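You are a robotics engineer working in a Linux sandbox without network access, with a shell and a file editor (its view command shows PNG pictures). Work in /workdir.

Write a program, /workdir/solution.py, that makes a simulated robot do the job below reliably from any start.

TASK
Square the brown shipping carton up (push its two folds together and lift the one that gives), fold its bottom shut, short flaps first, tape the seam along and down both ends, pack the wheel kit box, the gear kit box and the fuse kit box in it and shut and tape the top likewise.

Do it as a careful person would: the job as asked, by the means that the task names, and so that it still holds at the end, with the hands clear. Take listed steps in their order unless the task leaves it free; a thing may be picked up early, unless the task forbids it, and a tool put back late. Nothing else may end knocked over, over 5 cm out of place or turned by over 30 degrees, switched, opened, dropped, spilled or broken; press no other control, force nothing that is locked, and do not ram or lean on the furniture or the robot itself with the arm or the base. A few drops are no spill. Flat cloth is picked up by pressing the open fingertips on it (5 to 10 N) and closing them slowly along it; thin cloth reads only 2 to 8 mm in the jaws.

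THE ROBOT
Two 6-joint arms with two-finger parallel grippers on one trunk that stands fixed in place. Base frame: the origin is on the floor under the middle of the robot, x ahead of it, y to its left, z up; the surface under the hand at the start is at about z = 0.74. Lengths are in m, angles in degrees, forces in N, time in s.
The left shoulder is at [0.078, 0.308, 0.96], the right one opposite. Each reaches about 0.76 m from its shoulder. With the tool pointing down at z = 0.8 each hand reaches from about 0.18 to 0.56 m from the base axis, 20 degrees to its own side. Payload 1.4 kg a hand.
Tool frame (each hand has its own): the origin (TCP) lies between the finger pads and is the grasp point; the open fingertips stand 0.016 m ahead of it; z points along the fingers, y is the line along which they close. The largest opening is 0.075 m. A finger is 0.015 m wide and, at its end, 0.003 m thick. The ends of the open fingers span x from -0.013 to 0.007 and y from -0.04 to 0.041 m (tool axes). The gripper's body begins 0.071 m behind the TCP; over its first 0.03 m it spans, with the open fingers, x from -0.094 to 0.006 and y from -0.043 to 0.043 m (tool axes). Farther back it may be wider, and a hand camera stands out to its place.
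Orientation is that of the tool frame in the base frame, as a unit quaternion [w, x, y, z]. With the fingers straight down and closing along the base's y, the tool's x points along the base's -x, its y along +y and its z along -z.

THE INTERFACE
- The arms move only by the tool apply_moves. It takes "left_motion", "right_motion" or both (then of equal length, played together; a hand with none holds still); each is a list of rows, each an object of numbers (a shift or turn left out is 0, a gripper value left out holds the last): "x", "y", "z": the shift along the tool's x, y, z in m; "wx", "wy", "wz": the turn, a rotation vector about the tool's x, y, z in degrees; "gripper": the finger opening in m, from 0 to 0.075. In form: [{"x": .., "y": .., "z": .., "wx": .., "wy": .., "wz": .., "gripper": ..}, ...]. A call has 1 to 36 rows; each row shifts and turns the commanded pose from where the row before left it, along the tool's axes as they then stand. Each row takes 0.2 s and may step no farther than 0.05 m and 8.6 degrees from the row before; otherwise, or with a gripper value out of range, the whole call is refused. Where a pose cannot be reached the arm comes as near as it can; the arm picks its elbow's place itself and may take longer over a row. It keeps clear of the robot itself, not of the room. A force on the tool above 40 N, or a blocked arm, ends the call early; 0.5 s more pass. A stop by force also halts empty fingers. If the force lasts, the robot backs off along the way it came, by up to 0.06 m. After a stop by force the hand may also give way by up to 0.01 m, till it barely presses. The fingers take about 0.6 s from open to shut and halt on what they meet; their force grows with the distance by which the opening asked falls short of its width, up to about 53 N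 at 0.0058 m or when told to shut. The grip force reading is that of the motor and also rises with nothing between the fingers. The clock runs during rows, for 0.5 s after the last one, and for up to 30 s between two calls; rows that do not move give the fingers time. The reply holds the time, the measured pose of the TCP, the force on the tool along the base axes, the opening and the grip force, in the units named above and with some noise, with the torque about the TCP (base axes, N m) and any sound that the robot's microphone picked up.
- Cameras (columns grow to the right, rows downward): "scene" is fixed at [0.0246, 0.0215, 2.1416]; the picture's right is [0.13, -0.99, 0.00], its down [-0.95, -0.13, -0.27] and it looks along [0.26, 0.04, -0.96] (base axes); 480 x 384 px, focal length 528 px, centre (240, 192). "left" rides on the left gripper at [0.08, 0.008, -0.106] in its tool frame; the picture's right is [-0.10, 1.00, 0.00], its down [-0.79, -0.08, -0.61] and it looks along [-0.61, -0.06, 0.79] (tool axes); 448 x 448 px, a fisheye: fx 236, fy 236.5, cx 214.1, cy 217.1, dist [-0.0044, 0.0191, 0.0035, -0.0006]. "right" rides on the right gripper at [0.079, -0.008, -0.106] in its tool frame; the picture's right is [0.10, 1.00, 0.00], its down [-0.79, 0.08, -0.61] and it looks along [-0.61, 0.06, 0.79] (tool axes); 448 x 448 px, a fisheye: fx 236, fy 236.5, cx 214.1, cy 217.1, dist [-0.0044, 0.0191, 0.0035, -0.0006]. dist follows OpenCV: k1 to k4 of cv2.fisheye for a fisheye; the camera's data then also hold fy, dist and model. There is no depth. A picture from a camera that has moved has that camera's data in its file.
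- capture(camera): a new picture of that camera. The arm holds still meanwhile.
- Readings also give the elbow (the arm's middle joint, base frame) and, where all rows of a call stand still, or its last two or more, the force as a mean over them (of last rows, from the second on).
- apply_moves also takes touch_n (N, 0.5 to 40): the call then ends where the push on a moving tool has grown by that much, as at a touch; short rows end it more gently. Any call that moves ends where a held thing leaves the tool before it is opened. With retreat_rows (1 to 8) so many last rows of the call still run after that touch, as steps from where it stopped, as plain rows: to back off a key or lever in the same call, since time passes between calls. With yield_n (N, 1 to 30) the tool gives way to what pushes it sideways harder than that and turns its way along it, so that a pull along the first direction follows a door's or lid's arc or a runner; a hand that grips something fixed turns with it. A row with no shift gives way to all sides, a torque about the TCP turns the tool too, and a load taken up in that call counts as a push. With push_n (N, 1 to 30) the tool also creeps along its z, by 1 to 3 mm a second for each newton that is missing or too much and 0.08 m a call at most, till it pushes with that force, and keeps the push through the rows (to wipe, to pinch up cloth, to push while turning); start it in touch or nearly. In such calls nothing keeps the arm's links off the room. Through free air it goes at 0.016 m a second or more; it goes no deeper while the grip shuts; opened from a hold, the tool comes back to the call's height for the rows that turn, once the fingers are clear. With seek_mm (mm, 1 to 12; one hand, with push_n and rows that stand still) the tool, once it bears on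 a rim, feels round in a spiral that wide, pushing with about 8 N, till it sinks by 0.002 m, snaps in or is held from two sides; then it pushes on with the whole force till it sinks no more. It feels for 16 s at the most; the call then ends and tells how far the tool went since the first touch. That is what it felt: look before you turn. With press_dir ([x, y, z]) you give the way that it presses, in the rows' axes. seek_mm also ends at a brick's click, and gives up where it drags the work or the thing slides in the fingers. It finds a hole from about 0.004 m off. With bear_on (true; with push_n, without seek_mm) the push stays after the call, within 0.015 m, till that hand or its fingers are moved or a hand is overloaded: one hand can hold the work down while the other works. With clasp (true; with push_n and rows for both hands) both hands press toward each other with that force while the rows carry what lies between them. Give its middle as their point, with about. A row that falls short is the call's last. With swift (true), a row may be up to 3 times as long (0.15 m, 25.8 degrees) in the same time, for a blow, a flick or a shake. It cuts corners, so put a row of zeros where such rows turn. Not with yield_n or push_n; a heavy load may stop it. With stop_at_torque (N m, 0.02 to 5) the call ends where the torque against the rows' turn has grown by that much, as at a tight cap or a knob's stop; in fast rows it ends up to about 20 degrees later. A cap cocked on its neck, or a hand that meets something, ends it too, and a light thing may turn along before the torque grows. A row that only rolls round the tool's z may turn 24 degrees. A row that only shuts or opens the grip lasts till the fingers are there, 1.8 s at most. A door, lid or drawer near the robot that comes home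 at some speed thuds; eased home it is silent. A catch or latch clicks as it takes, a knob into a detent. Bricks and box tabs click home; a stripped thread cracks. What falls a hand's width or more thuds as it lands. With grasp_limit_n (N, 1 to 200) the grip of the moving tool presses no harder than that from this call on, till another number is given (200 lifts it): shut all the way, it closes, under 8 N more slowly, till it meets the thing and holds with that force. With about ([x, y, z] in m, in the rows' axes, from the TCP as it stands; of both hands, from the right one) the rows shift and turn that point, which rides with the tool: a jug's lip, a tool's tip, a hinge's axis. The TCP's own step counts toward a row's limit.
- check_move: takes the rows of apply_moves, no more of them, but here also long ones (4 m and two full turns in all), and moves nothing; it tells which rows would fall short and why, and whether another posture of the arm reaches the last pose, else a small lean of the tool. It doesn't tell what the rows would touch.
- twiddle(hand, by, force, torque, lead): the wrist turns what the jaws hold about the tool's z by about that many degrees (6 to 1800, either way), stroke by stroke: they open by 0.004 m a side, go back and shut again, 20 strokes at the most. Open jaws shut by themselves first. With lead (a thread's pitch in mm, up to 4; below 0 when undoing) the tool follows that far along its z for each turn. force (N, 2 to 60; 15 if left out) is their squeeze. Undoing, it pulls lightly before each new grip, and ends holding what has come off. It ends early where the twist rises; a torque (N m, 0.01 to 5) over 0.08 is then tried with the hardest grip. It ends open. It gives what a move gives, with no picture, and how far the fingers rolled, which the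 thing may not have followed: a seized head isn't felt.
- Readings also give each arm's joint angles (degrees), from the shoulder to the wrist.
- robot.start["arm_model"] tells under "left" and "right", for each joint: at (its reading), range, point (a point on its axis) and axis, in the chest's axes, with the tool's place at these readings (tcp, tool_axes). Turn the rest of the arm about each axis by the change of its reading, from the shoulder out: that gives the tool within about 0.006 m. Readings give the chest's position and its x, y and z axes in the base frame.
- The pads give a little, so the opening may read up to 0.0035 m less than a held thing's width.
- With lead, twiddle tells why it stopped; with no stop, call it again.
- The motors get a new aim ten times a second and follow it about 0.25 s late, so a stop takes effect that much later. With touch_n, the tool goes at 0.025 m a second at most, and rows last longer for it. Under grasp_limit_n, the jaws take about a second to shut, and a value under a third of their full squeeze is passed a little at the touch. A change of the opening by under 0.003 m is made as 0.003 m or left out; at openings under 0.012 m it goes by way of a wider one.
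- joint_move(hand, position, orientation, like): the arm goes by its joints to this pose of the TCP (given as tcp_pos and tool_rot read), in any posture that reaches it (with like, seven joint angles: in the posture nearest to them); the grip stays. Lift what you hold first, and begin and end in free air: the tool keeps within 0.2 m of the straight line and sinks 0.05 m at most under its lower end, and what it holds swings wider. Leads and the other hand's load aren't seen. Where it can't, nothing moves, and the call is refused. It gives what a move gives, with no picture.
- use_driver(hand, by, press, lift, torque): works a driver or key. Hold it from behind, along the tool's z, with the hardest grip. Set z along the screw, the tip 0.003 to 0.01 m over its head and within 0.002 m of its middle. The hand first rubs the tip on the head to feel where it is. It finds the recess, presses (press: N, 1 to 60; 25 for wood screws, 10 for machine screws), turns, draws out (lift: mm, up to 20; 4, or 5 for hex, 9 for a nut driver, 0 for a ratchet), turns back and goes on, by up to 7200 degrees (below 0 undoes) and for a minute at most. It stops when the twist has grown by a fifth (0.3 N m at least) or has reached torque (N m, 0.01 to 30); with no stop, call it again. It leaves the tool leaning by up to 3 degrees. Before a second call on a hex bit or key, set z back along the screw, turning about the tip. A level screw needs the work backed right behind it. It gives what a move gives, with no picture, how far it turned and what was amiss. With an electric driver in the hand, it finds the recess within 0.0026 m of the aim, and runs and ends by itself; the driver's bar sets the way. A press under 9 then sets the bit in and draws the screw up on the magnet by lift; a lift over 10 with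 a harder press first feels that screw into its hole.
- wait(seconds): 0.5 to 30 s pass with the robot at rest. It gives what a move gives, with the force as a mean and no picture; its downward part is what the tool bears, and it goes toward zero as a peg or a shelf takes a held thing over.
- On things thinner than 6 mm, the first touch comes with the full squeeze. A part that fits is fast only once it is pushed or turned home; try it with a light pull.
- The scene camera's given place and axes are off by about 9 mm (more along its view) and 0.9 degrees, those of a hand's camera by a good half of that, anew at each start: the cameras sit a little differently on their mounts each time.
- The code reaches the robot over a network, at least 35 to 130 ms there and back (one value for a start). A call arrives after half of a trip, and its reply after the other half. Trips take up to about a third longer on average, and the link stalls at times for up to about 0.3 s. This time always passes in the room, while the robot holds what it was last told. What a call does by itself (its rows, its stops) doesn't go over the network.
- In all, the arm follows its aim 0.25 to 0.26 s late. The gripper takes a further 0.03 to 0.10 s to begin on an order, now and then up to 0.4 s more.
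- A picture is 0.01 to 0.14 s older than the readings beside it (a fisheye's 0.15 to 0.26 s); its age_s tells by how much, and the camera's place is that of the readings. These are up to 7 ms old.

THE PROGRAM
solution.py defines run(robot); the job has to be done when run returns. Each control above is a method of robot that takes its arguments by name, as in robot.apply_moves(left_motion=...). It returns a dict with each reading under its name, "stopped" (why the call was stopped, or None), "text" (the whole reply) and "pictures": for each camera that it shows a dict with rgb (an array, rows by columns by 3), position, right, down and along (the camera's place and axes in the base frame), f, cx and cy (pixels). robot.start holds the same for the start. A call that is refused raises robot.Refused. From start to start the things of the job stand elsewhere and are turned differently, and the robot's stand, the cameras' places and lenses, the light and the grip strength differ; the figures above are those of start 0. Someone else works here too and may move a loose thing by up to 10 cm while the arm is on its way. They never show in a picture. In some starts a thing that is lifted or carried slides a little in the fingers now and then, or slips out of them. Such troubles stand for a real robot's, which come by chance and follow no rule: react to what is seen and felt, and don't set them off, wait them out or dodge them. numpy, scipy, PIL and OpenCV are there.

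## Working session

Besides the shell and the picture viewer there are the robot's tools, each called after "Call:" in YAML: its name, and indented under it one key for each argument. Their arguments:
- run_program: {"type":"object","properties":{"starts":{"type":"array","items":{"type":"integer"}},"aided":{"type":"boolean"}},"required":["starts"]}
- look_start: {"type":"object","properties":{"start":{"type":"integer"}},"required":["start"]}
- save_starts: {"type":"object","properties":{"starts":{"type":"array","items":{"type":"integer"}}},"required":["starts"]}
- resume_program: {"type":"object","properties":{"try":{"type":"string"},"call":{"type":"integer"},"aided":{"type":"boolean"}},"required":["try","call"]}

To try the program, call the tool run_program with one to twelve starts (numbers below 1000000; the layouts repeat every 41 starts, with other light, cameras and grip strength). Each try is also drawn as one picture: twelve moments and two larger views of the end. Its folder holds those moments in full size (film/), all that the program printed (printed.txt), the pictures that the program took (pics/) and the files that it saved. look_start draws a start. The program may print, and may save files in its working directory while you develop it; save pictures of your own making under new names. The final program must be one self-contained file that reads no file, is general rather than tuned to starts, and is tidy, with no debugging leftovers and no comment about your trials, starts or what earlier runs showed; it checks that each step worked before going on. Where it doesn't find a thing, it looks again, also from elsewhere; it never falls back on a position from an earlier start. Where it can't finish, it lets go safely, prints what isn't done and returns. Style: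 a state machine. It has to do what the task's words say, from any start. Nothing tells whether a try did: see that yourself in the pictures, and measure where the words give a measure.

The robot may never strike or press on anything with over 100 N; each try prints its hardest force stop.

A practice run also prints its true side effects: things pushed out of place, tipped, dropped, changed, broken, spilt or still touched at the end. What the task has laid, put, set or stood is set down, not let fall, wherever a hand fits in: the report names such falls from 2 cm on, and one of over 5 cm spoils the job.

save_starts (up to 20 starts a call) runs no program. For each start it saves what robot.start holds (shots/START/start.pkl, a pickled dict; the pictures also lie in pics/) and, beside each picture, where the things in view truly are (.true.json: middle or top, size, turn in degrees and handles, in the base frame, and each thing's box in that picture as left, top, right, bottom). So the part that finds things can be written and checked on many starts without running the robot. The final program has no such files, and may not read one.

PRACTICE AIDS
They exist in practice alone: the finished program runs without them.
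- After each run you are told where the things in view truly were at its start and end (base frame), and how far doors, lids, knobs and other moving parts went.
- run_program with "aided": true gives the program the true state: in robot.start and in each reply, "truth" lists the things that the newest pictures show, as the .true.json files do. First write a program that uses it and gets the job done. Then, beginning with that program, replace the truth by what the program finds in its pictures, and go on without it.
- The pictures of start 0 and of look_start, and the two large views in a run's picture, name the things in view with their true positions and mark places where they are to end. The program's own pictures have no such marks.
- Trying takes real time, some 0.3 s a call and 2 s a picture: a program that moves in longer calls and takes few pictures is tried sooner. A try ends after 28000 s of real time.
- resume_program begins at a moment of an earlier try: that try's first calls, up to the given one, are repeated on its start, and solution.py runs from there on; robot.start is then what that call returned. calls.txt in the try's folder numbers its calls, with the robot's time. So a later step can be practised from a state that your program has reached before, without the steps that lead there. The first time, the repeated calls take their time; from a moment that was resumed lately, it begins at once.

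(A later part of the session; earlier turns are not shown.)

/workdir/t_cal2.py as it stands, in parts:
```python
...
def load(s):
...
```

```bash
cd /workdir; cat lib0.py lib1.py | head -220; cat geo2.py; cat t_cal2.py t_anchor.py; cat starts.py last.sh lg.sh gl.sh ends.sh vp.sh tools_view.py
```

```text
import numpy as np, cv2, math
from scipy.spatial.transform import Rotation as Rot

def unit(v):
    v = np.asarray(v, float); return v / np.linalg.norm(v)
def rot(axis, deg):
    return Rot.from_rotvec(unit(axis) * math.radians(deg)).as_matrix()
def quat_mat(q):
    return Rot.from_quat([q[1], q[2], q[3], q[0]]).as_matrix()
def mat_quat(R):
    x, y, z, w = Rot.from_matrix(R).as_quat(); return [float(w), float(x), float(y), float(z)]
def rotvec(R):
    return np.degrees(Rot.from_matrix(R).as_rotvec())
X, Y, Z = np.eye(3)
DOWN = np.array([[-1., 0, 0], [0, 1, 0], [0, 0, -1]])
def frame(z, x):
    z = unit(z); x = unit(np.asarray(x, float) - z * np.dot(x, z)); return np.column_stack([x, np.cross(z, x), z])
def down(yaw=0, pitch=0, side=0):
    """yaw about z; pitch>0 fingers lean forward (away from camera side); side>0 fingers lean to the left"""
    return rot(Z, yaw) @ rot(Y, -pitch) @ rot(X, side) @ DOWN
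def f3(v): return '[' + ' '.join('%.4f' % a for a in v) + ']'
def f1(v): return '[' + ' '.join('%.1f' % a for a in v) + ']'

import json
_LOG = []
def log(*a):
    if not _LOG: _LOG.append(open('log.txt', 'w'))
    print(*a, file=_LOG[0], flush=True)
class Rig:
    def __init__(s, robot):
        s.robot = robot; s.last = robot.start; s.cmd = {}
        for h in ('left', 'right'): s.cmd[h] = s.pose(h)
    def pose(s, h):
        return np.array(s.last[h + '_tcp_pos'], float), quat_mat(s.last[h + '_tool_rot'])
    def force(s, h): return np.array(s.last[h + '_force'], float)
    def rows(s, h, path, grip=None):
        p, R = s.cmd[h]; out = []
        for q, S in path:
            d = R.T @ (q - p); w = rotvec(R.T @ S)
            r = dict(x=float(d[0]), y=float(d[1]), z=float(d[2]), wx=float(w[0]), wy=float(w[1]), wz=float(w[2]))
            if grip is not None: r['gripper'] = float(grip)
            out.append(r); p, R = q, S
        return out
    def line(s, h, p, R, n):
        p0, R0 = s.cmd[h]; w = Rot.from_matrix(R0.T @ R).as_rotvec()
        return [(p0 + (np.asarray(p) - p0) * k / n, R0 @ Rot.from_rotvec(w * k / n).as_matrix()) for k in range(1, n + 1)]
    def play(s, paths, grips={}, show=True, **kw):
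        n = len(next(iter(paths.values())))
        for i in range(0, n, 36):
            args = {h + '_motion': s.rows(h, pa[i:i + 36], grips.get(h)) for h, pa in paths.items()}
            s.last = s.robot.apply_moves(**args, **kw)
            for h, pa in paths.items(): s.cmd[h] = pa[i:i + 36][-1]
            if show: s.show(paths.keys())
            extra = [l for l in s.last['text'].split('\n') if not l.startswith(('time', 'left_', 'right_', 'chest', 'left joints', 'right joints'))]
            if extra: log('   >>', extra)
            if s.last['stopped']:
                for h in paths: s.cmd[h] = s.pose(h)
                return False
        return True
    def go(s, left=None, right=None, step=0.03, turn=6, lg=None, rg=None, nmin=1, **kw):
        T = {h: t for h, t in (('left', left), ('right', right)) if t is not None}
        T = {h: (np.asarray(t[0], float) if t[0] is not None else s.cmd[h][0], t[1] if t[1] is not None else s.cmd[h][1]) for h, t in T.items()}
        n = nmin
        for h, (p, R) in T.items():
            n = max(n, math.ceil(np.linalg.norm(p - s.cmd[h][0]) / step), math.ceil(np.linalg.norm(rotvec(s.cmd[h][1].T @ R)) / turn))
        return s.play({h: s.line(h, p, R, n) for h, (p, R) in T.items()}, dict(left=lg, right=rg), **kw)
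    def grip(s, h, w, **kw):
        s.last = s.robot.apply_moves(**{h + '_motion': [dict(gripper=w)]}, **kw); s.show([h])
    def show(s, hands):
        for h in hands:
            p, R = s.pose(h)
            open('data.jsonl', 'a').write(json.dumps(dict(h=h, t=s.last['time'], cp=s.cmd[h][0].tolist(), cR=s.cmd[h][1].tolist(), q=s.last[h + '_joint angles'], F=s.last[h + '_force'], T=s.last[h + '_ft_torque'])) + '\n')
            log('t%.1f %s p%s e%s er%s F%s T%s g%.4f/%.0f q%s %s' % (s.last['time'], h[0], f3(p), f1((p - s.cmd[h][0]) * 1000), f1(rotvec(R @ s.cmd[h][1].T)), f1(s.force(h)), s.last[h + '_ft_torque'], s.last[h + '_grip_width'], s.last[h + '_grasp_force'], [int(round(a)) for i, a in enumerate(s.last[h + '_joint angles']) if i != 2], s.last['stopped'] or ''))
    def cap(s, cam):
        r = s.robot.capture(camera=cam); return r
def truth(rep, key='carton'):
    out = []
    for t in rep.get('truth', []):
        if key in t['name']:
            n = t['name'].replace('brown shipping carton', 'C').replace(' flap', '')
            out.append('%s=%.0f' % (n, t['now']) if 'now' in t else '%s %s y%s t%s' % (n, t.get('centre', t.get('top')), t.get('yaw'), t.get('tilt')))
    log('     ', '; '.join(sorted(out)))
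def find(rep, name):
    for t in rep.get('truth', []):
        if t['name'] == name: return t
def settle(g, h, p, R, n=2, tol=0.0015):
    for _ in range(n):
        q, S = g.pose(h)
        if np.linalg.norm(q - p) < tol and np.linalg.norm(rotvec(R @ S.T)) < 0.8: break
        g.go(**{h: (g.cmd[h][0] + 0.8 * (p - q), Rot.from_rotvec(0.8 * Rot.from_matrix(R @ S.T).as_rotvec()).as_matrix() @ g.cmd[h][1])})
def jgo(g, h, p, R, step=0.04, turn=7, grip=None):
    """joint-space interpolation"""
    q0, _ = ik(h, *g.cmd[h]); q1, m = ik(h, p, R)
    if m < 0: log('!! out of range', h, f1(q1), m)
    n = 1
    while True:
        path = [fk(h, q0 + (q1 - q0) * k / n) for k in range(1, n)] + [(np.asarray(p, float), R)]
        pp = [g.cmd[h]] + path
        if all(np.linalg.norm(a[0] - b[0]) <= step and np.linalg.norm(rotvec(a[1].T @ b[1])) <= turn for a, b in zip(pp, pp[1:])): break
        n += 1
    return g.play({h: path}, {h: grip})
CAM = {'left': (np.array([0.08, 0.008, -0.106]), np.array([-0.61, -0.06, 0.79])), 'right': (np.array([0.079, -0.008, -0.106]), np.array([-0.61, 0.06, 0.79]))}
def aim(h, target, dist, R, uv=(0, -0.45)):
    """TCP place so that the camera sees target at distance dist, uv radians off its axis"""
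    c, a = CAM[h]; dn = np.array([-0.79, 0.0, -0.61]); rt = np.cross(dn, a)
    d = unit(a + math.tan(uv[0]) * rt + math.tan(uv[1]) * dn)
    return np.asarray(target) - R @ (c + d * dist)
def gun_pose(roller, pull, elev, grip=(0.2125, -0.0335, 0.0), pitch=0, flip=False):
    u = rot(Z, pull) @ X; e = math.radians(elev)
    xg = -math.cos(e) * u - math.sin(e) * Z; yg = -math.sin(e) * u + math.cos(e) * Z
    G = np.column_stack([xg, yg, np.cross(xg, yg)])
    return np.asarray(roller, float) - G @ np.array(grip), G @ (down(180, -pitch) if flip else down(0, pitch))
def gun_path(g, h, keys, pull, gp, step=0.01, turn=4, **kw):
    """keys: list of (roller, elev); first is the present one"""
    path = []
    for (r0, e0), (r1, e1) in zip(keys, keys[1:]):
        n = max(1, math.ceil(np.linalg.norm(r1 - r0) / step), math.ceil(abs(e1 - e0) / turn))
        path += [gun_pose(r0 + (r1 - r0) * k / n, pull, e0 + (e1 - e0) * k / n, *gp) for k in range(1, n + 1)]
    m = min(ik(h, *p)[1] for p in path)
    if m < 0: log('!! margin', m)
    return g.play({h: path}, **kw)
KP = np.array([70, 68, 65, 13, 12, 10.])
def ff(h, p, R, loads):
    """command pose which settles at (p, R) under loads [(point, force on the tool)]"""
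    q, m = ik(h, p, R); w = np.zeros(6)
    if m < 0: raise ValueError('reach %s %s %s %.0f' % (h, f3(p), f1(q), m))
    for pt, f in loads: w += np.r_[f, np.cross(pt - p, f)]
    return fk(h, q - np.degrees(jac(h, q).T @ w / KP))
def gun_cmd(h, roller, pull, elev, gp, force, roll=0):
    p, R = gun_pose(roller, pull, elev, *gp)
    u = rot(Z, pull) @ X; S = rot(u, roll); p = roller + S @ (p - roller); R = S @ R
    com, _ = gun_pose(roller, pull, elev, (0.125, -0.05, 0))
    return ff(h, p, R, [(com, np.array([0, 0, -4.3])), (roller, np.asarray(force, float))])
def gun_keys(g, h, keys, pull, gp, step=0.01, turn=4, **kw):
    """keys: list of (roller, elev, force, roll); first is the present one"""
    path = []
    for a, b in zip(keys, keys[1:]):
        n = max(1, math.ceil(np.linalg.norm(b[0] - a[0]) / step), math.ceil(abs(b[1] - a[1]) / turn), math.ceil(np.linalg.norm(b[2] - a[2]) / 1.5))
        for k in range(1, n + 1):
            r, e, f, ro = [x + (y - x) * k / n for x, y in zip(a, b)]
            path.append(gun_cmd(h, r, pull, e, gp, f, ro))
    m = min(ik(h, *p)[1] for p in path)
    if m < 0: log('!! margin', m)
    return g.play({h: path}, **kw)
def tip_cmd(h, tip, R, force=(0, 0, 0)):
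    """command so that the closed fingertips rest at tip with this force ON the tool"""
    p = np.asarray(tip, float) - 0.016 * R[:, 2]
    return ff(h, p, R, [(np.asarray(tip, float), np.asarray(force, float))])
def walls(rep):
    c = find(rep, 'brown shipping carton'); out = []
    if c: out.append('C %s y%s t%s' % (c['centre'], c['yaw'], c['tilt']))
    for t in rep.get('truth', []):
        if 'carton' in t['name'] and 'now' in t:
            w = t['name'].split()[3:]
            out.append('%s%s=%.1f' % (w[0][0].upper() if w[0] != 'back' else 'B', w[1][0], t['now']))
    log('      ', ' '.join(sorted(out)))
def pt_cmd(h, pt, R, local, force=(0, 0, 0)):
    """command so that the tool point `local` rests at pt with this force ON the tool"""
    pt = np.asarray(pt, float)
    return ff(h, pt - R @ np.asarray(local, float), R, [(pt, np.asarray(force, float))])
def wall(rep):
    for t in rep.get('truth', []):
        if 'carton' in t['name'] and t['name'].endswith('wall'): return 180 - t['now'] if 'back' in t['name'] else t['now']
def clasp(h, c, yaw, pitch, lean, gap=0.0, F=0.0, load=0.0):
    s = 1 if h == 'left' else -1; n = s * (rot(Z, yaw) @ Y)
    return pt_cmd(h, c + (0.115 + gap) * n, down(yaw, pitch, -s * lean), (-0.003, 0, 0.016), F * n - load * Z)
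def clasp2(*a, **k):
    return dict(left=clasp('left', *a, **k), right=clasp('right', *a, **k))
def cstate(rep):
    T = {t['name'].replace('brown shipping carton', '').strip(): t for t in rep.get('truth', []) if 'carton' in t['name']}
    log('      ', ' '.join('%s%s' % (k.replace(' wall', ''), T[k]['centre']) for k in ('', 'back wall', 'left wall', 'right wall') if k in T))
def part(rep, name):
    return find(rep, ('brown shipping carton ' + name).strip())
def at(g, h, local):
    p, R = g.pose(h); return p + R @ np.asarray(local, float)
OTHER = dict(left='right', right='left')
def boxframe(rep):
    l, r = part(rep, 'left wall'), part(rep, 'right wall')
    l, r = np.array(l['centre']), np.array(r['centre'])
    return (l + r) / 2, unit((l - r) * [1, 1, 0])
def az(v): return math.degrees(math.atan2(v[1], v[0]))
SH = dict(left=np.array([0.06, 0.3, 0.96]), right=np.array([0.06, -0.3, 0.96]))
def facing(h, p, n, lean, tilt):
    """fingers lean toward -n, closing along the edge; tilted away from the shoulder along the edge"""
    t = np.cross(Z, n); k = np.dot(unit((p - SH[h]) * [1, 1, 0]), t)
    return rot(n, tilt * k) @ down(az(-n), lean)
class Flap:
    def __init__(s, h, H, n, lean=35, tilt=14):
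        s.h, s.H, s.n = h, H, n; s.R = facing(h, H, n, lean, tilt)
    def __call__(s, d, z, F=0.0, Fz=0.0):
        return pt_cmd(s.h, s.H + z * Z + (0.003 - d) * s.n, s.R, (-0.01, 0, 0.016), F * s.n + Fz * Z)
def chain(g, keys, step=0.008, turn=5, grips={}, **kw):
    """keys: list of {hand: pose}; one call through all"""
    hs = list(keys[0]); paths = {h: [] for h in hs}; cur = {h: g.cmd[h] for h in hs}
    for k in keys:
        n = max(max(math.ceil(np.linalg.norm(k[h][0] - cur[h][0]) / step), math.ceil(np.linalg.norm(rotvec(cur[h][1].T @ k[h][1])) / turn), 1) for h in hs)
        for h in hs:
            p0, R0 = cur[h]; w = Rot.from_matrix(R0.T @ k[h][1]).as_rotvec()
            paths[h] += [(p0 + (k[h][0] - p0) * i / n, R0 @ Rot.from_rotvec(w * i / n).as_matrix()) for i in range(1, n + 1)]
            cur[h] = k[h]
    for h in hs:
        m = min(ik(h, *p)[1] for p in paths[h])
        if m < 0: log('!! margin', h, round(m, 1))
    return g.play(paths, grips, **kw)
def crease(g, A, B, k=1.0, zb=0.0):
    chain(g, [{A.h: A(-0.03, 0.062), B.h: B(-0.03, zb)}], step=0.02)
    K = [(0, 0.062, 1.5, 0), (0.02, 0.062, 4, 0), (0.04, 0.062, 7, 0), (0.05, 0.045, 4.5, 2), (0.06, 0.028, 3, 3), (0.06, 0.008, 1, 4)]
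    chain(g, [{A.h: A(d, z, k * F, k * Fz), B.h: B(0, zb, k * F)} for d, z, F, Fz in K], step=0.01)
    walls(g.cap('scene'))
    chain(g, [{A.h: A(0.045, 0.05), B.h: B(0, zb)}, {A.h: A(-0.01, 0.07), B.h: B(-0.02, zb)}], step=0.02)
    r = g.cap('scene'); walls(r); return r

class Side(Flap):
    def __init__(s, h, H, n, along, pitch=45, roll=0):
        s.h, s.H, s.n = h, H, n; s.R = rot(np.cross(Z, n), roll) @ down(az(along), pitch)
    def __call__(s, d, z, F=0.0, Fz=0.0):
        return pt_cmd(s.h, s.H + z * Z + (0.006 - d) * s.n, s.R, (0, 0, 0.016), F * s.n + Fz * Z)
from core import *
exec(open('exp/common.py').read())
def hand_pts(w):
    P=[]
    for s in (-1,1):
        P+=[(-0.003,s*(w/2+0.002),0.010,0.005),(0.003,s*(w/2+0.012),-0.03,0.004),(-0.03,s*(w/2+0.012),-0.03,0.004),(0.003,s*(w/2+0.026),-0.068,0.004),(-0.075,s*(w/2+0.026),-0.068,0.004)]
        P+=[(x,s*0.045,z,0.004) for x in (-0.09,0.002) for z in (-0.075,-0.098)]
    P+=[(-0.044,0,-0.125,0.032),(-0.044,0,-0.167,0.042),(0.08,0,-0.112,0.02),(0.03,0,-0.112,0.01)]
    return np.array(P)
def arm_pts(h,G,w=0.02):
    H=hand_pts(w); q,m=inverse(h,G.p,G.R); J=links(h,q)[0]
    pts=np.c_[G.p+H[:,:3]@G.R.T,H[:,3]]
    A=[np.r_[J[3],0.042]]+[np.r_[J[2]+(J[3]-J[2])*t,0.035] for t in (0,0.33,0.66)]+[np.r_[J[1]+(J[2]-J[1])*t,0.04] for t in (0,0.33,0.66)]
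    return np.vstack([pts,A]),q,m
def boxd(P,c,half,R=np.eye(3)):
    d=np.abs((P[:,:3]-c)@R)-half
    return np.linalg.norm(np.maximum(d,0),axis=1)+np.minimum(d.max(1),0)-P[:,3]
def room(W,kits=True):
    x,y=W
    def B(x0,x1,y0,y1,z0,z1): return (np.array([x0+x1,y0+y1,z0+z1])/2,np.array([x1-x0,y1-y0,z1-z0])/2,np.eye(3))
    Rl=rot(Z,3.4)@rot(Y,20)
    r=dict(table=B(x-0.2,x+0.5,y-0.875,y+0.1,0.6,0.74),kits=B(x-0.115,x+0.12,y-0.05,y+0.05,0.7,0.79),bench=B(x-0.2,x+0.5,y+0.14,y+0.8,0.6,0.885),
      leaflet=(np.array([x+0.178,y-0.157,0.74])+Rl@np.array([0.02,0,0.14]),np.array([0.02,0.21,0.142]),Rl),slab=B(-0.3,0.16,-0.45,0.45,0.85,0.91),mast=B(-0.05,0.05,-0.05,0.05,0.9,1.6))
    if not kits: del r['kits']
    return r
def clear(P,obs):
    d={k:boxd(P[:-3] if k=='slab' else P,*v).min() for k,v in obs.items()}; k=min(d,key=d.get); return d[k],k
def apart(A,B): return (np.linalg.norm(A[:,None,:3]-B[None,:,:3],axis=2)-A[:,None,3]-B[None,:,3]).min()
def gun_pts(G):
    Rg=G.R@down(180,-20).T; o=G.p+Rg@np.array([0.05,0.017,0])
    P=np.array([(-0.14,-0.017,0,0.02),(-0.08,-0.017,0,0.02),(0.1415,-0.0505,0.025,0.0125),(0.1415,-0.0505,-0.025,0.0125)]+[(0.036+0.05*math.cos(a),0.009+0.05*math.sin(a),z,0.005) for a in np.arange(0,6.2,0.7) for z in (-0.022,0.022)])
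    return np.c_[o+P[:,:3]@Rg.T,P[:,3]]
WS=[(0.375,0.285),(0.375,0.235),(0.425,0.135),(0.425,0.285),(0.475,0.085),(0.475,0.185),(0.475,0.285),(0.525,0.085),(0.525,0.235),(0.575,0.135)]
import pickle, sys, time
exec(open('src/a_arms.py').read()); exec(open('src/c_calib.py').read())
def load(s):
    D=pickle.load(open('runs/044_start%s/data.pkl'%s,'rb')); V=[]; prev={}; M={}
    for d in D[1:]:
        h=d['h']; rd=d['reading']; w,x,y,z=rd[h+'_tool_rot']; T=Pose(rd[h+'_tcp_pos'],Rotation.from_quat([x,y,z,w]).as_matrix()); p=d['pic']
        q=inverse(h,T)[0]; dq=np.sign(q-prev.get(h,q)); prev[h]=q
        if d['tag']!='p': continue
        M[h]=T.inverse()@Pose(p['position'],Rotation.from_matrix(np.c_[p['right'],p['down'],p['along']]).as_matrix())
        V.append(View(p,h,q-PLAY*dq+bending(h,q,np.zeros(6))[1]))
    return V,M
WORK=dict(left=[Pose([0.42,0.0,0.77],down(0,0,-35)),Pose([0.4,-0.06,0.93],down(-50,42)),Pose([0.45,0.18,0.77],down(-90,0))],right=[Pose([0.42,-0.3,0.77],down()),Pose([0.36,-0.15,0.93],down(35,45)),Pose([0.42,-0.22,0.92],down(90,35))])
if __name__=='__main__':
  for s in (32,25,14):
    V,M=load(s); L=[v for v in V if v.hand=='left']; Rr=[v for v in V if v.hand=='right']
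    for name,S in (('all',V),('first7',L[:7]+Rr[:7]),('last6',L[7:]+Rr[7:])):
        t=time.time(); E,share=calibrate(S,M)
        print(s,name,'%.0fs %.2f'%(time.time()-t,share),'slack',calibrate.slack[:,:3].std().round(2),*[(E[h][:6]).round(1) for h in HANDS],' tips',*[(1000*(forward(h,inverse(h,G)[0]+E[h][:6]).p-G.p)).round().astype(int) for h in HANDS for G in WORK[h][:2]])
import pickle, sys, itertools
from core import *
from camlib import axes, project
def corners(t):
    c=np.array(t['centre']); s=np.array(t['size'])/2; R=rot(Z,t['yaw'])
    E=[(a,b,k) for a in np.linspace(-1,1,9) for b in (-1,1) for k in (-1,1)]; E+=[(b,a,k) for a,b,k in E]
    return c+(np.array(E)*s)@R.T
for s in (32,25,14):
    D=pickle.load(open('runs/044_start%s/data.pkl'%s,'rb')); R,T,Xp,cnt,pc=pickle.load(open('/tmp/ba%s.pkl'%s,'rb')); O=np.array([0.3,0,1.])
    obs=[(k,t) for k,d in enumerate(D) for t in d['truth'] if 'box' in t and 'size' in t and ('kit' in t['name'] or t['name'] in('oak board','sanding block','order board'))]
    def res(x):
        G=Rotation.from_rotvec(np.radians(x[:3])).as_matrix(); r=[]
        for k,t in obs:
            uv=project(D[k]['pic'],corners(t),G@R[k],(1+x[6]/100)*G@(T[k]-O)+O+x[3:6]/1000); bb=np.array(t['box'])
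            r.append((np.r_[uv.min(0)+x[7],uv.max(0)+x[8]]-bb)*((bb>0)&(bb<447)))
        return np.ravel(r)
    x=np.zeros(9)
    for sc in (5,1.5,0.6): x=optimize.least_squares(res,x,loss='cauchy',f_scale=sc,x_scale='jac').x
    r=res(x); print(s,len(obs),x.round(2),'median',np.median(np.abs(r[r!=0])).round(2),(np.abs(r)<1).mean().round(2))
    G=Rotation.from_rotvec(np.radians(x[:3])).as_matrix(); P=(1+x[6]/100)*(Xp-O)@G.T+O+x[3:6]/1000
    m=(pc>=4)&(np.abs(P[:,2]-0.74)<0.008)&(P[:,0]>0.27)&(P[:,0]<0.6); print('  table z',m.sum(),np.median(P[m,2]).round(4))
    pickle.dump((G@R,(1+x[6]/100)*(T-O)@G.T+O+x[3:6]/1000,P,cnt,pc),open('/tmp/true%s.pkl'%s,'wb'))
import json
def things(s):
    T={}
    for c in ['scene','right','left']:
        for t in json.load(open(f'shots/{s}/pics/000_{c}.true.json'))['things']: T[t['name']]=t
    return T
#!/bin/bash
ls -d /workdir/runs/* | sort -V | tail -1
#!/bin/bash
cat ${RUN:-$(./last.sh)}/log.txt | tail -${1:-200}
./lg.sh | grep -E '>>|roller|==' | sed 's/ \[\]//; s/   >> \[.heard: //; s/.\]//' | awk '/roller/{print $0, h; h=""; next} /==/{print; next} {h=h" "$0}END{print h}'
python3 -c "
from tools_view import *
import glob,subprocess
d=subprocess.check_output('./last.sh').decode().strip()
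p=[sorted(glob.glob(d+'/pics/*%s.png'%c))[-1] for c in ('left','right','scene')]
grid(p,'v/a.png',3,1)"
#!/bin/bash
# vp.sh cam n cols scale [crop]  -> v/a.png of last n pictures of that camera in last run
python3 -c "
from tools_view import *
import glob,subprocess
d='${RUN}' or subprocess.check_output('./last.sh').decode().strip()
p=sorted(glob.glob(d+'/pics/*$1.png'))[-$2:]
grid(p,'v/a.png',$3,$4,${5:-None},[x.split('/')[-1][:-4] for x in p])"
import sys, cv2, numpy as np
def up(path, out, s=3, crop=None):
    im=cv2.imread(path)
    if crop: im=im[crop[1]:crop[3],crop[0]:crop[2]]
    cv2.imwrite(out, cv2.resize(im,None,fx=s,fy=s,interpolation=cv2.INTER_CUBIC))
def grid(paths,out,cols=3,s=1.0,crop=None,labels=None):
    ims=[]
    for i,p in enumerate(paths):
        im=cv2.imread(p) if isinstance(p,str) else p
        if crop: im=im[crop[1]:crop[3],crop[0]:crop[2]]
        im=cv2.resize(im,None,fx=s,fy=s,interpolation=cv2.INTER_CUBIC if s>1 else cv2.INTER_AREA)
        l=labels[i] if labels else (p[-22:] if isinstance(p,str) else str(i))
        cv2.putText(im,str(l),(3,14),0,0.45,(0,0,0),3);cv2.putText(im,str(l),(3,14),0,0.45,(0,255,255),1)
        ims.append(im)
    h=max(i.shape[0] for i in ims); w=max(i.shape[1] for i in ims)
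    rows=(len(ims)+cols-1)//cols
    G=np.zeros((rows*h,cols*w,3),np.uint8)
    for i,im in enumerate(ims):
        r,c=divmod(i,cols); G[r*h:r*h+im.shape[0],c*w:c*w+im.shape[1]]=im
    cv2.imwrite(out,G)
```

```bash
cd /workdir; ls runs | tail -12; ls runs/042_start32 runs/042_start32/film; python3 -c "
import pickle
D=pickle.load(open('runs/044_start32/data.pkl','rb'))
for t in D[0]['truth']: print(t)
print({k:v for k,v in D[1]['pic'].items() if k!='rgb'})
"; cat shots/32/pics/000_scene.true.json | head -c 1500
```

```text
037_start32
038_start32
039_start32
040_start32
041_start32
042_start32
043_start14
043_start25
043_start32
044_start14
044_start25
044_start32
runs/042_start32:
calls.txt
ck_nearend.pkl
ck_taped.pkl
film
film.png
log.txt
pics
printed.txt
solution.py

runs/042_start32/film:
00_265s.png
01_281s.png
02_281s.png
03_296s.png
04_296s.png
05_313s.png
06_313s.png
07_331s.png
08_331s.png
09_348s.png
10_348s.png
11_349s.png
{'name': 'brown shipping carton', 'centre': [0.425, -0.16, 0.742], 'size': [0.22, 0.101, 0.004], 'yaw': -90.0, 'tilt': 0, 'foot_top_z': [0.74, 0.743]}
{'name': 'wheel kit box', 'centre': [0.425, 0.185, 0.765], 'size': [0.09, 0.055, 0.034], 'yaw': -90.0, 'tilt': 0, 'foot_top_z': [0.748, 0.782]}
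{'name': 'brown shipping carton inside', 'top': [0.38, -0.16, 0.818], 'size': [0.208, 0.138], 'yaw': -90.0}
{'name': 'gear kit box', 'centre': [0.517, 0.185, 0.768], 'size': [0.095, 0.052, 0.04], 'yaw': -90.0, 'tilt': 0, 'foot_top_z': [0.748, 0.788]}
{'name': 'fuse kit box', 'centre': [0.337, 0.185, 0.762], 'size': [0.075, 0.045, 0.028], 'yaw': -90.0, 'tilt': 0, 'foot_top_z': [0.748, 0.776]}
{'name': 'oak board', 'centre': [0.35, 0.44, 0.865], 'size': [0.2, 0.13, 0.03], 'yaw': -90.0, 'tilt': 0, 'foot_top_z': [0.85, 0.88]}
{'name': 'sanding block', 'centre': [0.51, 0.4, 0.865], 'size': [0.11, 0.062, 0.03], 'yaw': -90.0, 'tilt': 0, 'foot_top_z': [0.85, 0.88]}
{'name': 'red tape gun', 'centre': [0.43, -0.52, 0.769], 'size': [0.307, 0.125, 0.058], 'yaw': 10.0, 'tilt': 0, 'foot_top_z': [0.74, 0.798], 'handles': [[0.341, -0.553, 0.769]]}
{'name': 'battery lead', 'centre': [0.444, 0.623, 0.854], 'size': [0.134, 0.013, 0.008], 'yaw': -90.0, 'tilt': 0, 'foot_top_z': [0.85, 0.858]}
{'name': 'battery lead', 'centre': [0.48, 0.623, 0.854], 'size': [0.134, 0.013, 0.008], 'yaw': -90.0, 'tilt': 0, 'foot_top_z': [0.85, 0.858]}
{'name': 'brown shipping carton back bottom flap', 'centre': [0.336, -0.31, 0.751], 'handles': [[0.306, -0.346, 0.751]], 'moves': 'turns', 'axis': [0.0, -1.0, 0.0], 'pivot': [0.374, -0.31, 0.751], 'now': 0.0, 'shut_open': [90.0, 0.0]}
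{'name': 'brown shipping carton back wall', 'centre': [0.425, -0.31, 0.751], 'moves': 'turns', 'axis': [-1.0, 0.0, 0.0], 'pivot': [0.425, -0.42, 0.749], 'now': 178.0, 'shut_open': [90.0, 0.0]}
{'name': 'wax tin', 'centre': [0.65, 0.39, 0.862], 'size': [0.089, 0.089, 0.024], 'yaw': -90.0, 'tilt': 0, 'foot_top_z': [0.85, 0.874]}
{'name': 'order board', 'centre': [0.425, 0.185, 0.744], 'size': [0.15, 0.28, 0.008], 'yaw': -90.0, 'tilt': 0, 'foot_top_z': [0.74, 0.748]}
{'name': 'brown shipping carton back top flap', 'centre': [0.514, -0.31, 0.751], 'handles': [[0.544, -0.31, 0.751]], 'moves': 'turns', 'axis': [0.0, 1.0, 0.0], 'pivot': [0.476, -0.31, 0.751], 'now': 0.0, 'shut_open': [90.0, 0.0]}
{'name': 'heat gun switch', 'centre': [0.66, 0.58, 0.9], 'handles': [[0.65, 0.58, 0.903]], 'moves': 'turns', 'axis': [0.0, -1.0, 0.0], 'pivot': [0.66, 0.58, 0.898], 'now': -7.0, 'shut_open': [-7.0, 7.0]}
{'position': array([0.3511, 0.0349, 1.0989]), 'right': array([-0.803 ,  0.5016, -0.3218]), 'down': array([0.2145, 0.7469, 0.6294]), 'along': array([ 0.5561,  0.4365, -0.7073]), 'f': 236.0, 'cx': 214.1, 'cy': 217.1, 'fy': 236.5, 'dist': array([-0.0044,  0.0191,  0.0035, -0.0006]), 'model': 'fisheye', 'age_s': 0.156}
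{"time_s": 0.0, "things": [{"name": "brown shipping carton", "centre": [0.425, -0.16, 0.742], "size": [0.22, 0.101, 0.004], "yaw": -90.0, "tilt": 0, "foot_top_z": [0.74, 0.743]}, {"name": "wheel kit box", "centre": [0.425, 0.185, 0.765], "size": [0.09, 0.055, 0.034], "yaw": -90.0, "tilt": 0, "foot_top_z": [0.748, 0.782], "box": [188, 163, 225, 189]}, {"name": "brown shipping carton inside", "top": [0.38, -0.16, 0.818], "size": [0.208, 0.138], "yaw": -90.0}, {"name": "gear kit box", "centre": [0.517, 0.185, 0.768], "size": [0.095, 0.052, 0.04], "yaw": -90.0, "tilt": 0, "foot_top_z": [0.748, 0.788], "box": [191, 130, 229, 156]}, {"name": "fuse kit box", "centre": [0.337, 0.185, 0.762], "size": [0.075, 0.045, 0.028], "yaw": -90.0, "tilt": 0, "foot_top_z": [0.748, 0.776], "box": [187, 198, 219, 220]}, {"name": "oak board", "centre": [0.35, 0.44, 0.865], "size": [0.2, 0.13, 0.03], "yaw": -90.0, "tilt": 0, "foot_top_z": [0.85, 0.88], "box": [46, 154, 141, 217]}, {"name": "battery lead", "centre": [0.444, 0.623, 0.854], "size": [0.134, 0.013, 0.008], "yaw": -90.0, "tilt": 0, "foot_top_z": [0.85, 0.858]}, {"name": "brown shipping carton back wall", "centre": [0.425, -0.31, 0.751], "moves": "turns", "axis": [-1.0, 0.0, 0.0], "pivot": [0.425, -0.42, 0.749], "now": 178.0, "shut_open": [90.0, 0.0], "box": [350, 172, 435, 218]}, {"name": "battery lead", "centre": [0.48, 0.623, 0.854], "size": [0.134, 0.013, 0.008], "yaw": -90.0, "tilt": 0, "foot_top_z": [0.85, 0.858]}, {"name": "brown shi
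```

View /workdir/start0/pics/000_scene.png

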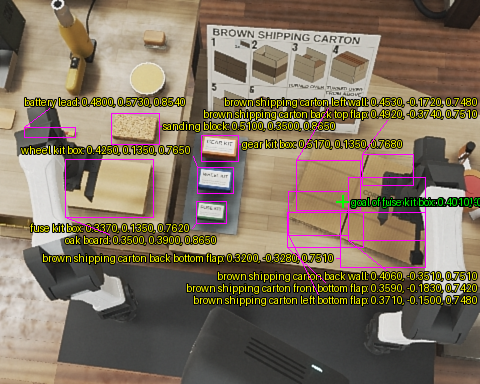

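View /workdir/runs/042_start32/film.png

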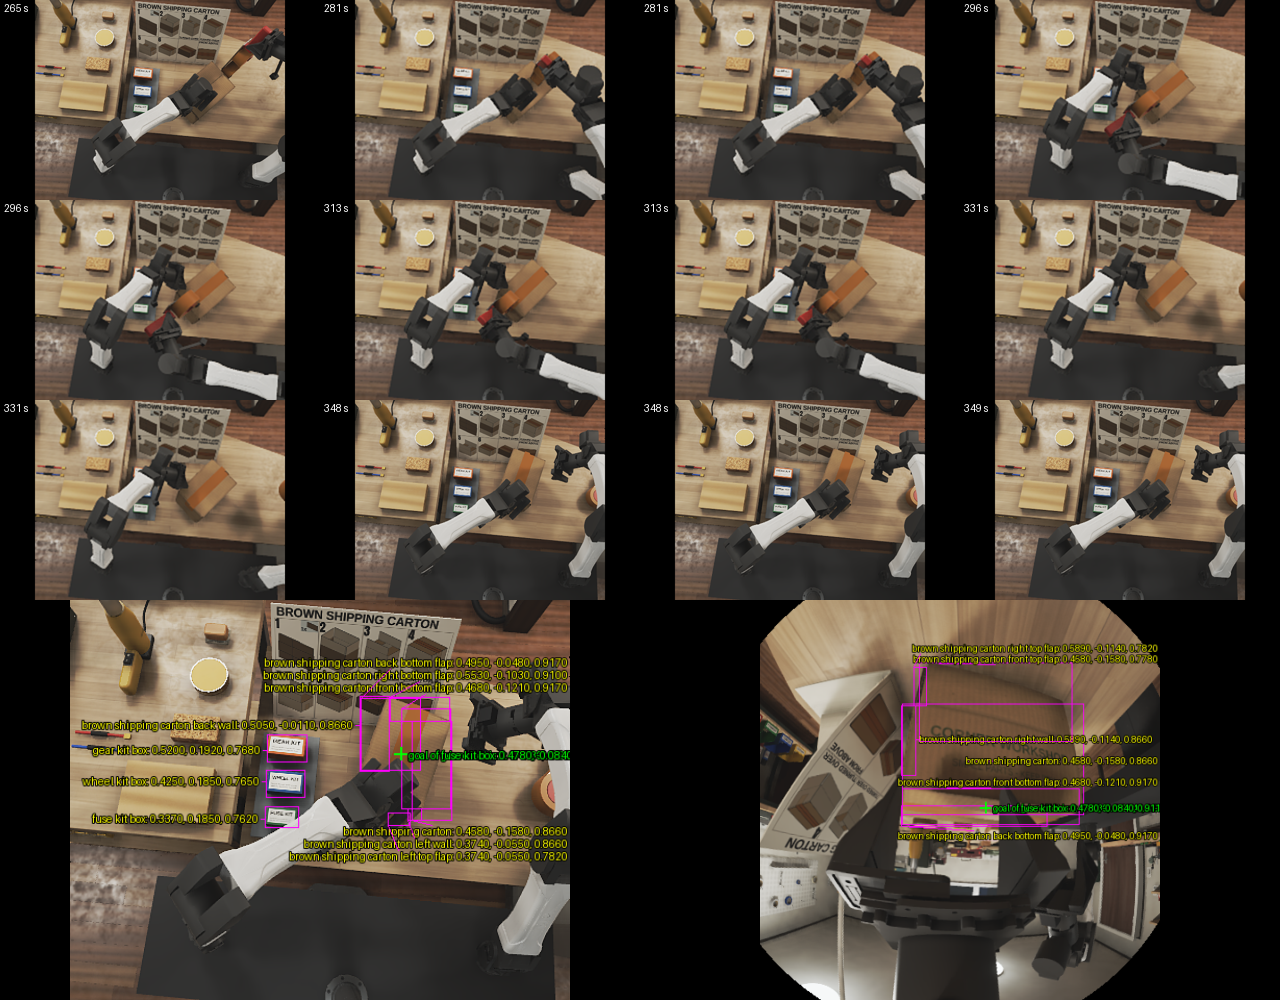

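```bash
cd /workdir; cat runs/042_start32/printed.txt | head -40; cat runs/042_start32/log.txt | cut -c1-220 | tail -70; python3 -c "
import pickle
D=pickle.load(open('runs/044_start32/data.pkl','rb'))
for t in D[3]['truth']: print(t)
"
```

```text
   >> ['heard: rip']
#150 t268 r p[0.5543 -0.2342 1.0485] e[-2 -1 -4] er[0.8 1.3 0.0] F[10 -8 -2] g21.8 q[-7 18 92 14 38 -16] 
     roller s-0.117 v-0.003 z0.003 E101 tiltroll0.3  []
   >> ['heard: rip']
#151 t270 r p[0.5561 -0.2304 1.0939] e[-1 3 -3] er[0.6 0.7 0.3] F[0 -4 -10] g21.8 q[-6 18 82 24 38 -15] 
     roller s-0.118 v0.001 z0.048 E101 tiltroll0.0  []
#152 t274 r p[0.5243 -0.2033 1.1217] e[0 -1 -1] er[-0.2 0.3 -0.1] F[8 -2 1] g21.8 q[-2 8 87 24 44 -17] 
     roller s-0.095 v-0.002 z0.069 E95 tiltroll0.4  []
   >> ['heard: rip']
#153 t275 r p[0.5250 -0.2010 1.1155] e[2 -0 -2] er[0.1 0.6 0.1] F[5 -3 8] g21.8 q[-1 9 88 23 45 -16] 
     roller s-0.092 v0.000 z0.064 E96 tiltroll0.4  []
   >> ['heard: rip']
#154 t277 r p[0.5032 -0.1818 1.1204] e[1 -1 -1] er[0.2 -0.3 0.1] F[6 -2 7] g21.8 q[3 2 96 19 50 -18] 
     roller s-0.081 v0.001 z0.064 E90 tiltroll-0.3  []
   >> ['heard: rip']
#155 t281 r p[0.4436 -0.1232 1.1228] e[6 -5 -0] er[-1.0 -1.4 -0.6] F[5 1 6] g21.8 q[20 -13 111 12 72 -24] 
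     roller s-0.054 v0.002 z0.065 E73 tiltroll-0.3  []
#156 t284 l p[0.3785 -0.0617 0.9590] e[4 -4 2] er[-0.3 -1.3 0.8] F[-0 0 -3] g70.0 q[50 18 96 23 95 5] 
#157 t286 l p[0.4562 0.0266 0.9629] e[4 3 -3] er[1.4 -1.0 1.7] F[-7 1 -2] g0.0 q[22 25 90 27 52 6] 
#158 t289 l p[0.4126 -0.0039 0.9237] e[-11 3 -5] er[-0.4 2.4 -1.2] F[-2 5 23] g0.0 q[27 25 101 16 51 11] 
   >> ['heard: rip, rip, rip, rip, rip']
#159 t296 r p[0.2530 0.0555 1.0596] e[3 -6 -8] er[-1.9 -0.0 -1.2] F[1 -6 0] g21.8 q[84 -2 125 -12 144 -41] 
     roller s0.091 v-0.008 z0.060 E34 tiltroll1.3  []
== checkpoint nearend call 160
   >> ['heard: rip']
#161 t299 r p[0.2336 0.0740 1.0482] e[2 -6 -7] er[-1.2 0.2 -1.5] F[1 -6 -0] g21.8 q[88 3 123 -16 149 -44] 
     roller s0.108 v-0.009 z0.060 E29 tiltroll1.0  []
#162 t301 r p[0.2234 0.0853 1.0496] e[-1 -1 -5] er[0.0 0.8 0.1] F[1 -7 -5] g21.8 q[89 4 122 -16 149 -43] 
     roller s0.126 v-0.002 z0.058 E31 tiltroll0.5  []
#163 t302 r p[0.2193 0.0910 1.0509] e[0 -1 1] er[0.2 0.4 0.5] F[1 -7 -4] g21.8 q[90 5 121 -16 149 -44] 
     roller s0.132 v0.001 z0.060 E30 tiltroll0.2  []
#164 t303 r p[0.2199 0.0917 1.0303] e[-0 2 5] er[0.8 -0.0 0.4] F[-1 1 -1] g21.8 q[90 8 124 -23 150 -44] 
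     roller s0.133 v0.003 z0.039 E31 tiltroll-0.6  []
   >> ['heard: rip']
#165 t305 r p[0.2283 0.0816 1.0213] e[3 -4 -4] er[-1.8 -0.3 -0.6] F[-4 12 -5] g21.8 q[89 7 126 -23 149 -45] 
     roller s0.115 v-0.005 z0.035 E29 tiltroll1.1  []
   >> ['heard: rip']
#166 t306 r p[0.2288 0.0822 1.0078] e[3 -3 3] er[-0.9 -1.0 -0.5] F[-7 3 -0] g21.8 q[89 9 129 -30 149 -46] 
     roller s0.116 v-0.001 z0.021 E29 tiltroll-0.1  []
   >> ['heard: rip']
#167 t308 r p[0.2286 0.0831 0.9823] e[3 -2 2] er[-0.9 -1.1 -0.6] F[-6 4 -0] g21.8 q[89 13 131 -36 150 -46] 
     roller s0.116 v-0.001 z-0.004 E29 tiltroll-0.1  []
   >> ['heard: snap']
#168 t313 r p[0.2794 0.0353 1.0394] e[2 0 6] er[0.6 -1.0 0.1] F[-4 4 -8] g21.8 q[73 -11 132 -12 127 -23] 
     roller s0.121 v0.005 z-0.004 E57 tiltroll-1.1  []
#169 t315 r p[0.2442 0.0658 1.0386] e[-0 -1 -2] er[-0.1 0.2 0.4] F[1 -7 -6] g21.8 q[81 -5 126 -7 134 -20] 
     roller s0.163 v-0.001 z-0.002 E55 tiltroll0.2  []
#170 t317 r p[0.2455 0.0669 1.1683] e[1 -0 7] er[2.3 0.0 -0.1] F[1 -5 -7] g21.8 q[81 -7 99 19 134 -20] 
#171 t321 r p[0.3745 -0.3611 1.1761] e[2 -7 -5] er[-0.1 1.1 -2.0] F[0 3 -10] g21.8 q[-34 -19 99 52 28 -69] 
#172 t326 r p[0.3791 -0.4192 1.0679] e[-2 3 0] er[-3.3 -2.4 4.3] F[-2 3 -5] g21.8 q[-41 -2 99 53 45 5] 
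#173 t332 r p[0.3855 -0.5516 0.9147] e[-3 1 -4] er[-0.0 0.5 0.7] F[-2 5 -4] g21.8 q[-50 22 99 52 72 111] 
#174 t334 r p[0.3891 -0.5598 0.7694] e[1 -7 0] er[-1.2 -0.3 -1.0] F[-0 -0 4] g21.8 q[-51 39 111 22 72 112] 
#176 t338 r p[0.3897 -0.5590 0.9154] e[1 -7 -4] er[-0.8 0.0 -1.0] F[0 1 -2] g59.7 q[-50 22 98 51 72 113] 
#177 t345 l p[0.4204 -0.0096 0.9846] e[-3 -3 -4] er[0.3 0.9 -0.2] F[0 0 -4] g74.9 q[28 22 91 28 53 12] 
#177 t345 r p[0.3993 -0.4188 0.9963] e[-1 1 -4] er[0.9 0.7 -1.4] F[0 1 -3] g74.9 q[-24 14 85 70 68 -60] 
#178 t348 l p[0.3339 -0.0189 0.9532] e[-0 0 -3] er[0.5 -0.2 -0.2] F[4 -6 1] g74.9 q[50 15 96 40 93 5] 
#178 t348 r p[0.5118 -0.2273 0.9377] e[4 1 2] er[0.1 -1.4 0.5] F[-9 1 -2] g74.9 q[2 36 68 68 56 -78] 
        
== checkpoint taped call 182
{'name': 'brown shipping carton', 'centre': [0.425, -0.16, 0.742], 'size': [0.22, 0.101, 0.004], 'yaw': -90.0, 'tilt': 0, 'foot_top_z': [0.74, 0.743]}
{'name': 'wheel kit box', 'centre': [0.425, 0.185, 0.765], 'size': [0.09, 0.055, 0.034], 'yaw': -90.0, 'tilt': 0, 'foot_top_z': [0.748, 0.782]}
{'name': 'brown shipping carton inside', 'top': [0.38, -0.16, 0.818], 'size': [0.208, 0.138], 'yaw': -90.0}
{'name': 'gear kit box', 'centre': [0.517, 0.185, 0.768], 'size': [0.095, 0.052, 0.04], 'yaw': -90.0, 'tilt': 0, 'foot_top_z': [0.748, 0.788]}
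{'name': 'fuse kit box', 'centre': [0.337, 0.185, 0.762], 'size': [0.075, 0.045, 0.028], 'yaw': -90.0, 'tilt': 0, 'foot_top_z': [0.748, 0.776]}
{'name': 'brown shipping carton left bottom flap', 'centre': [0.34, -0.125, 0.748], 'handles': [[0.31, -0.149, 0.749]], 'moves': 'turns', 'axis': [0.0, -1.0, 0.03], 'pivot': [0.378, -0.125, 0.748], 'now': 0.0, 'shut_open': [90.0, 0.0]}
{'name': 'brown shipping carton left wall', 'centre': [0.425, -0.125, 0.748], 'moves': 'turns', 'axis': [-1.0, 0.0, 0.0], 'pivot': [0.425, -0.2, 0.749], 'now': 2.0, 'shut_open': [90.0, 0.0]}
{'name': 'brown shipping carton front bottom flap', 'centre': [0.336, -0.16, 0.742], 'handles': [[0.306, -0.124, 0.742]], 'moves': 'turns', 'axis': [0.0, 1.0, 0.0], 'pivot': [0.374, -0.16, 0.742], 'now': 0.0, 'shut_open': [90.0, 0.0]}
{'name': 'brown shipping carton left top flap', 'centre': [0.51, -0.125, 0.748], 'handles': [[0.54, -0.125, 0.748]], 'moves': 'turns', 'axis': [0.0, 1.0, -0.03], 'pivot': [0.472, -0.125, 0.748], 'now': 0.0, 'shut_open': [90.0, 0.0]}
{'name': 'order board', 'centre': [0.425, 0.185, 0.744], 'size': [0.15, 0.28, 0.008], 'yaw': -90.0, 'tilt': 0, 'foot_top_z': [0.74, 0.748]}
{'name': 'red tape gun', 'centre': [0.43, -0.52, 0.769], 'size': [0.307, 0.125, 0.058], 'yaw': 10.0, 'tilt': 0, 'foot_top_z': [0.74, 0.798], 'handles': [[0.341, -0.553, 0.769]]}
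{'name': 'brown shipping carton front top flap', 'centre': [0.514, -0.16, 0.742], 'handles': [[0.544, -0.16, 0.742]], 'moves': 'turns', 'axis': [0.0, -1.0, 0.0], 'pivot': [0.476, -0.16, 0.742], 'now': 0.0, 'shut_open': [90.0, 0.0]}
{'name': 'brown shipping carton back bottom flap', 'centre': [0.336, -0.31, 0.751], 'handles': [[0.306, -0.346, 0.751]], 'moves': 'turns', 'axis': [0.0, -1.0, 0.0], 'pivot': [0.374, -0.31, 0.751], 'now': 0.0, 'shut_open': [90.0, 0.0]}
{'name': 'brown shipping carton back wall', 'centre': [0.425, -0.31, 0.751], 'moves': 'turns', 'axis': [-1.0, 0.0, 0.0], 'pivot': [0.425, -0.42, 0.749], 'now': 178.0, 'shut_open': [90.0, 0.0]}
{'name': 'carton leaflet', 'centre': [0.71, 0.03, 0.873], 'size': [0.42, 0.193, 0.265], 'yaw': -90.0, 'tilt': 0, 'foot_top_z': [0.74, 1.005]}
{'name': 'brown shipping carton back top flap', 'centre': [0.514, -0.31, 0.751], 'handles': [[0.544, -0.31, 0.751]], 'moves': 'turns', 'axis': [0.0, 1.0, 0.0], 'pivot': [0.476, -0.31, 0.751], 'now': 0.0, 'shut_open': [90.0, 0.0]}
```

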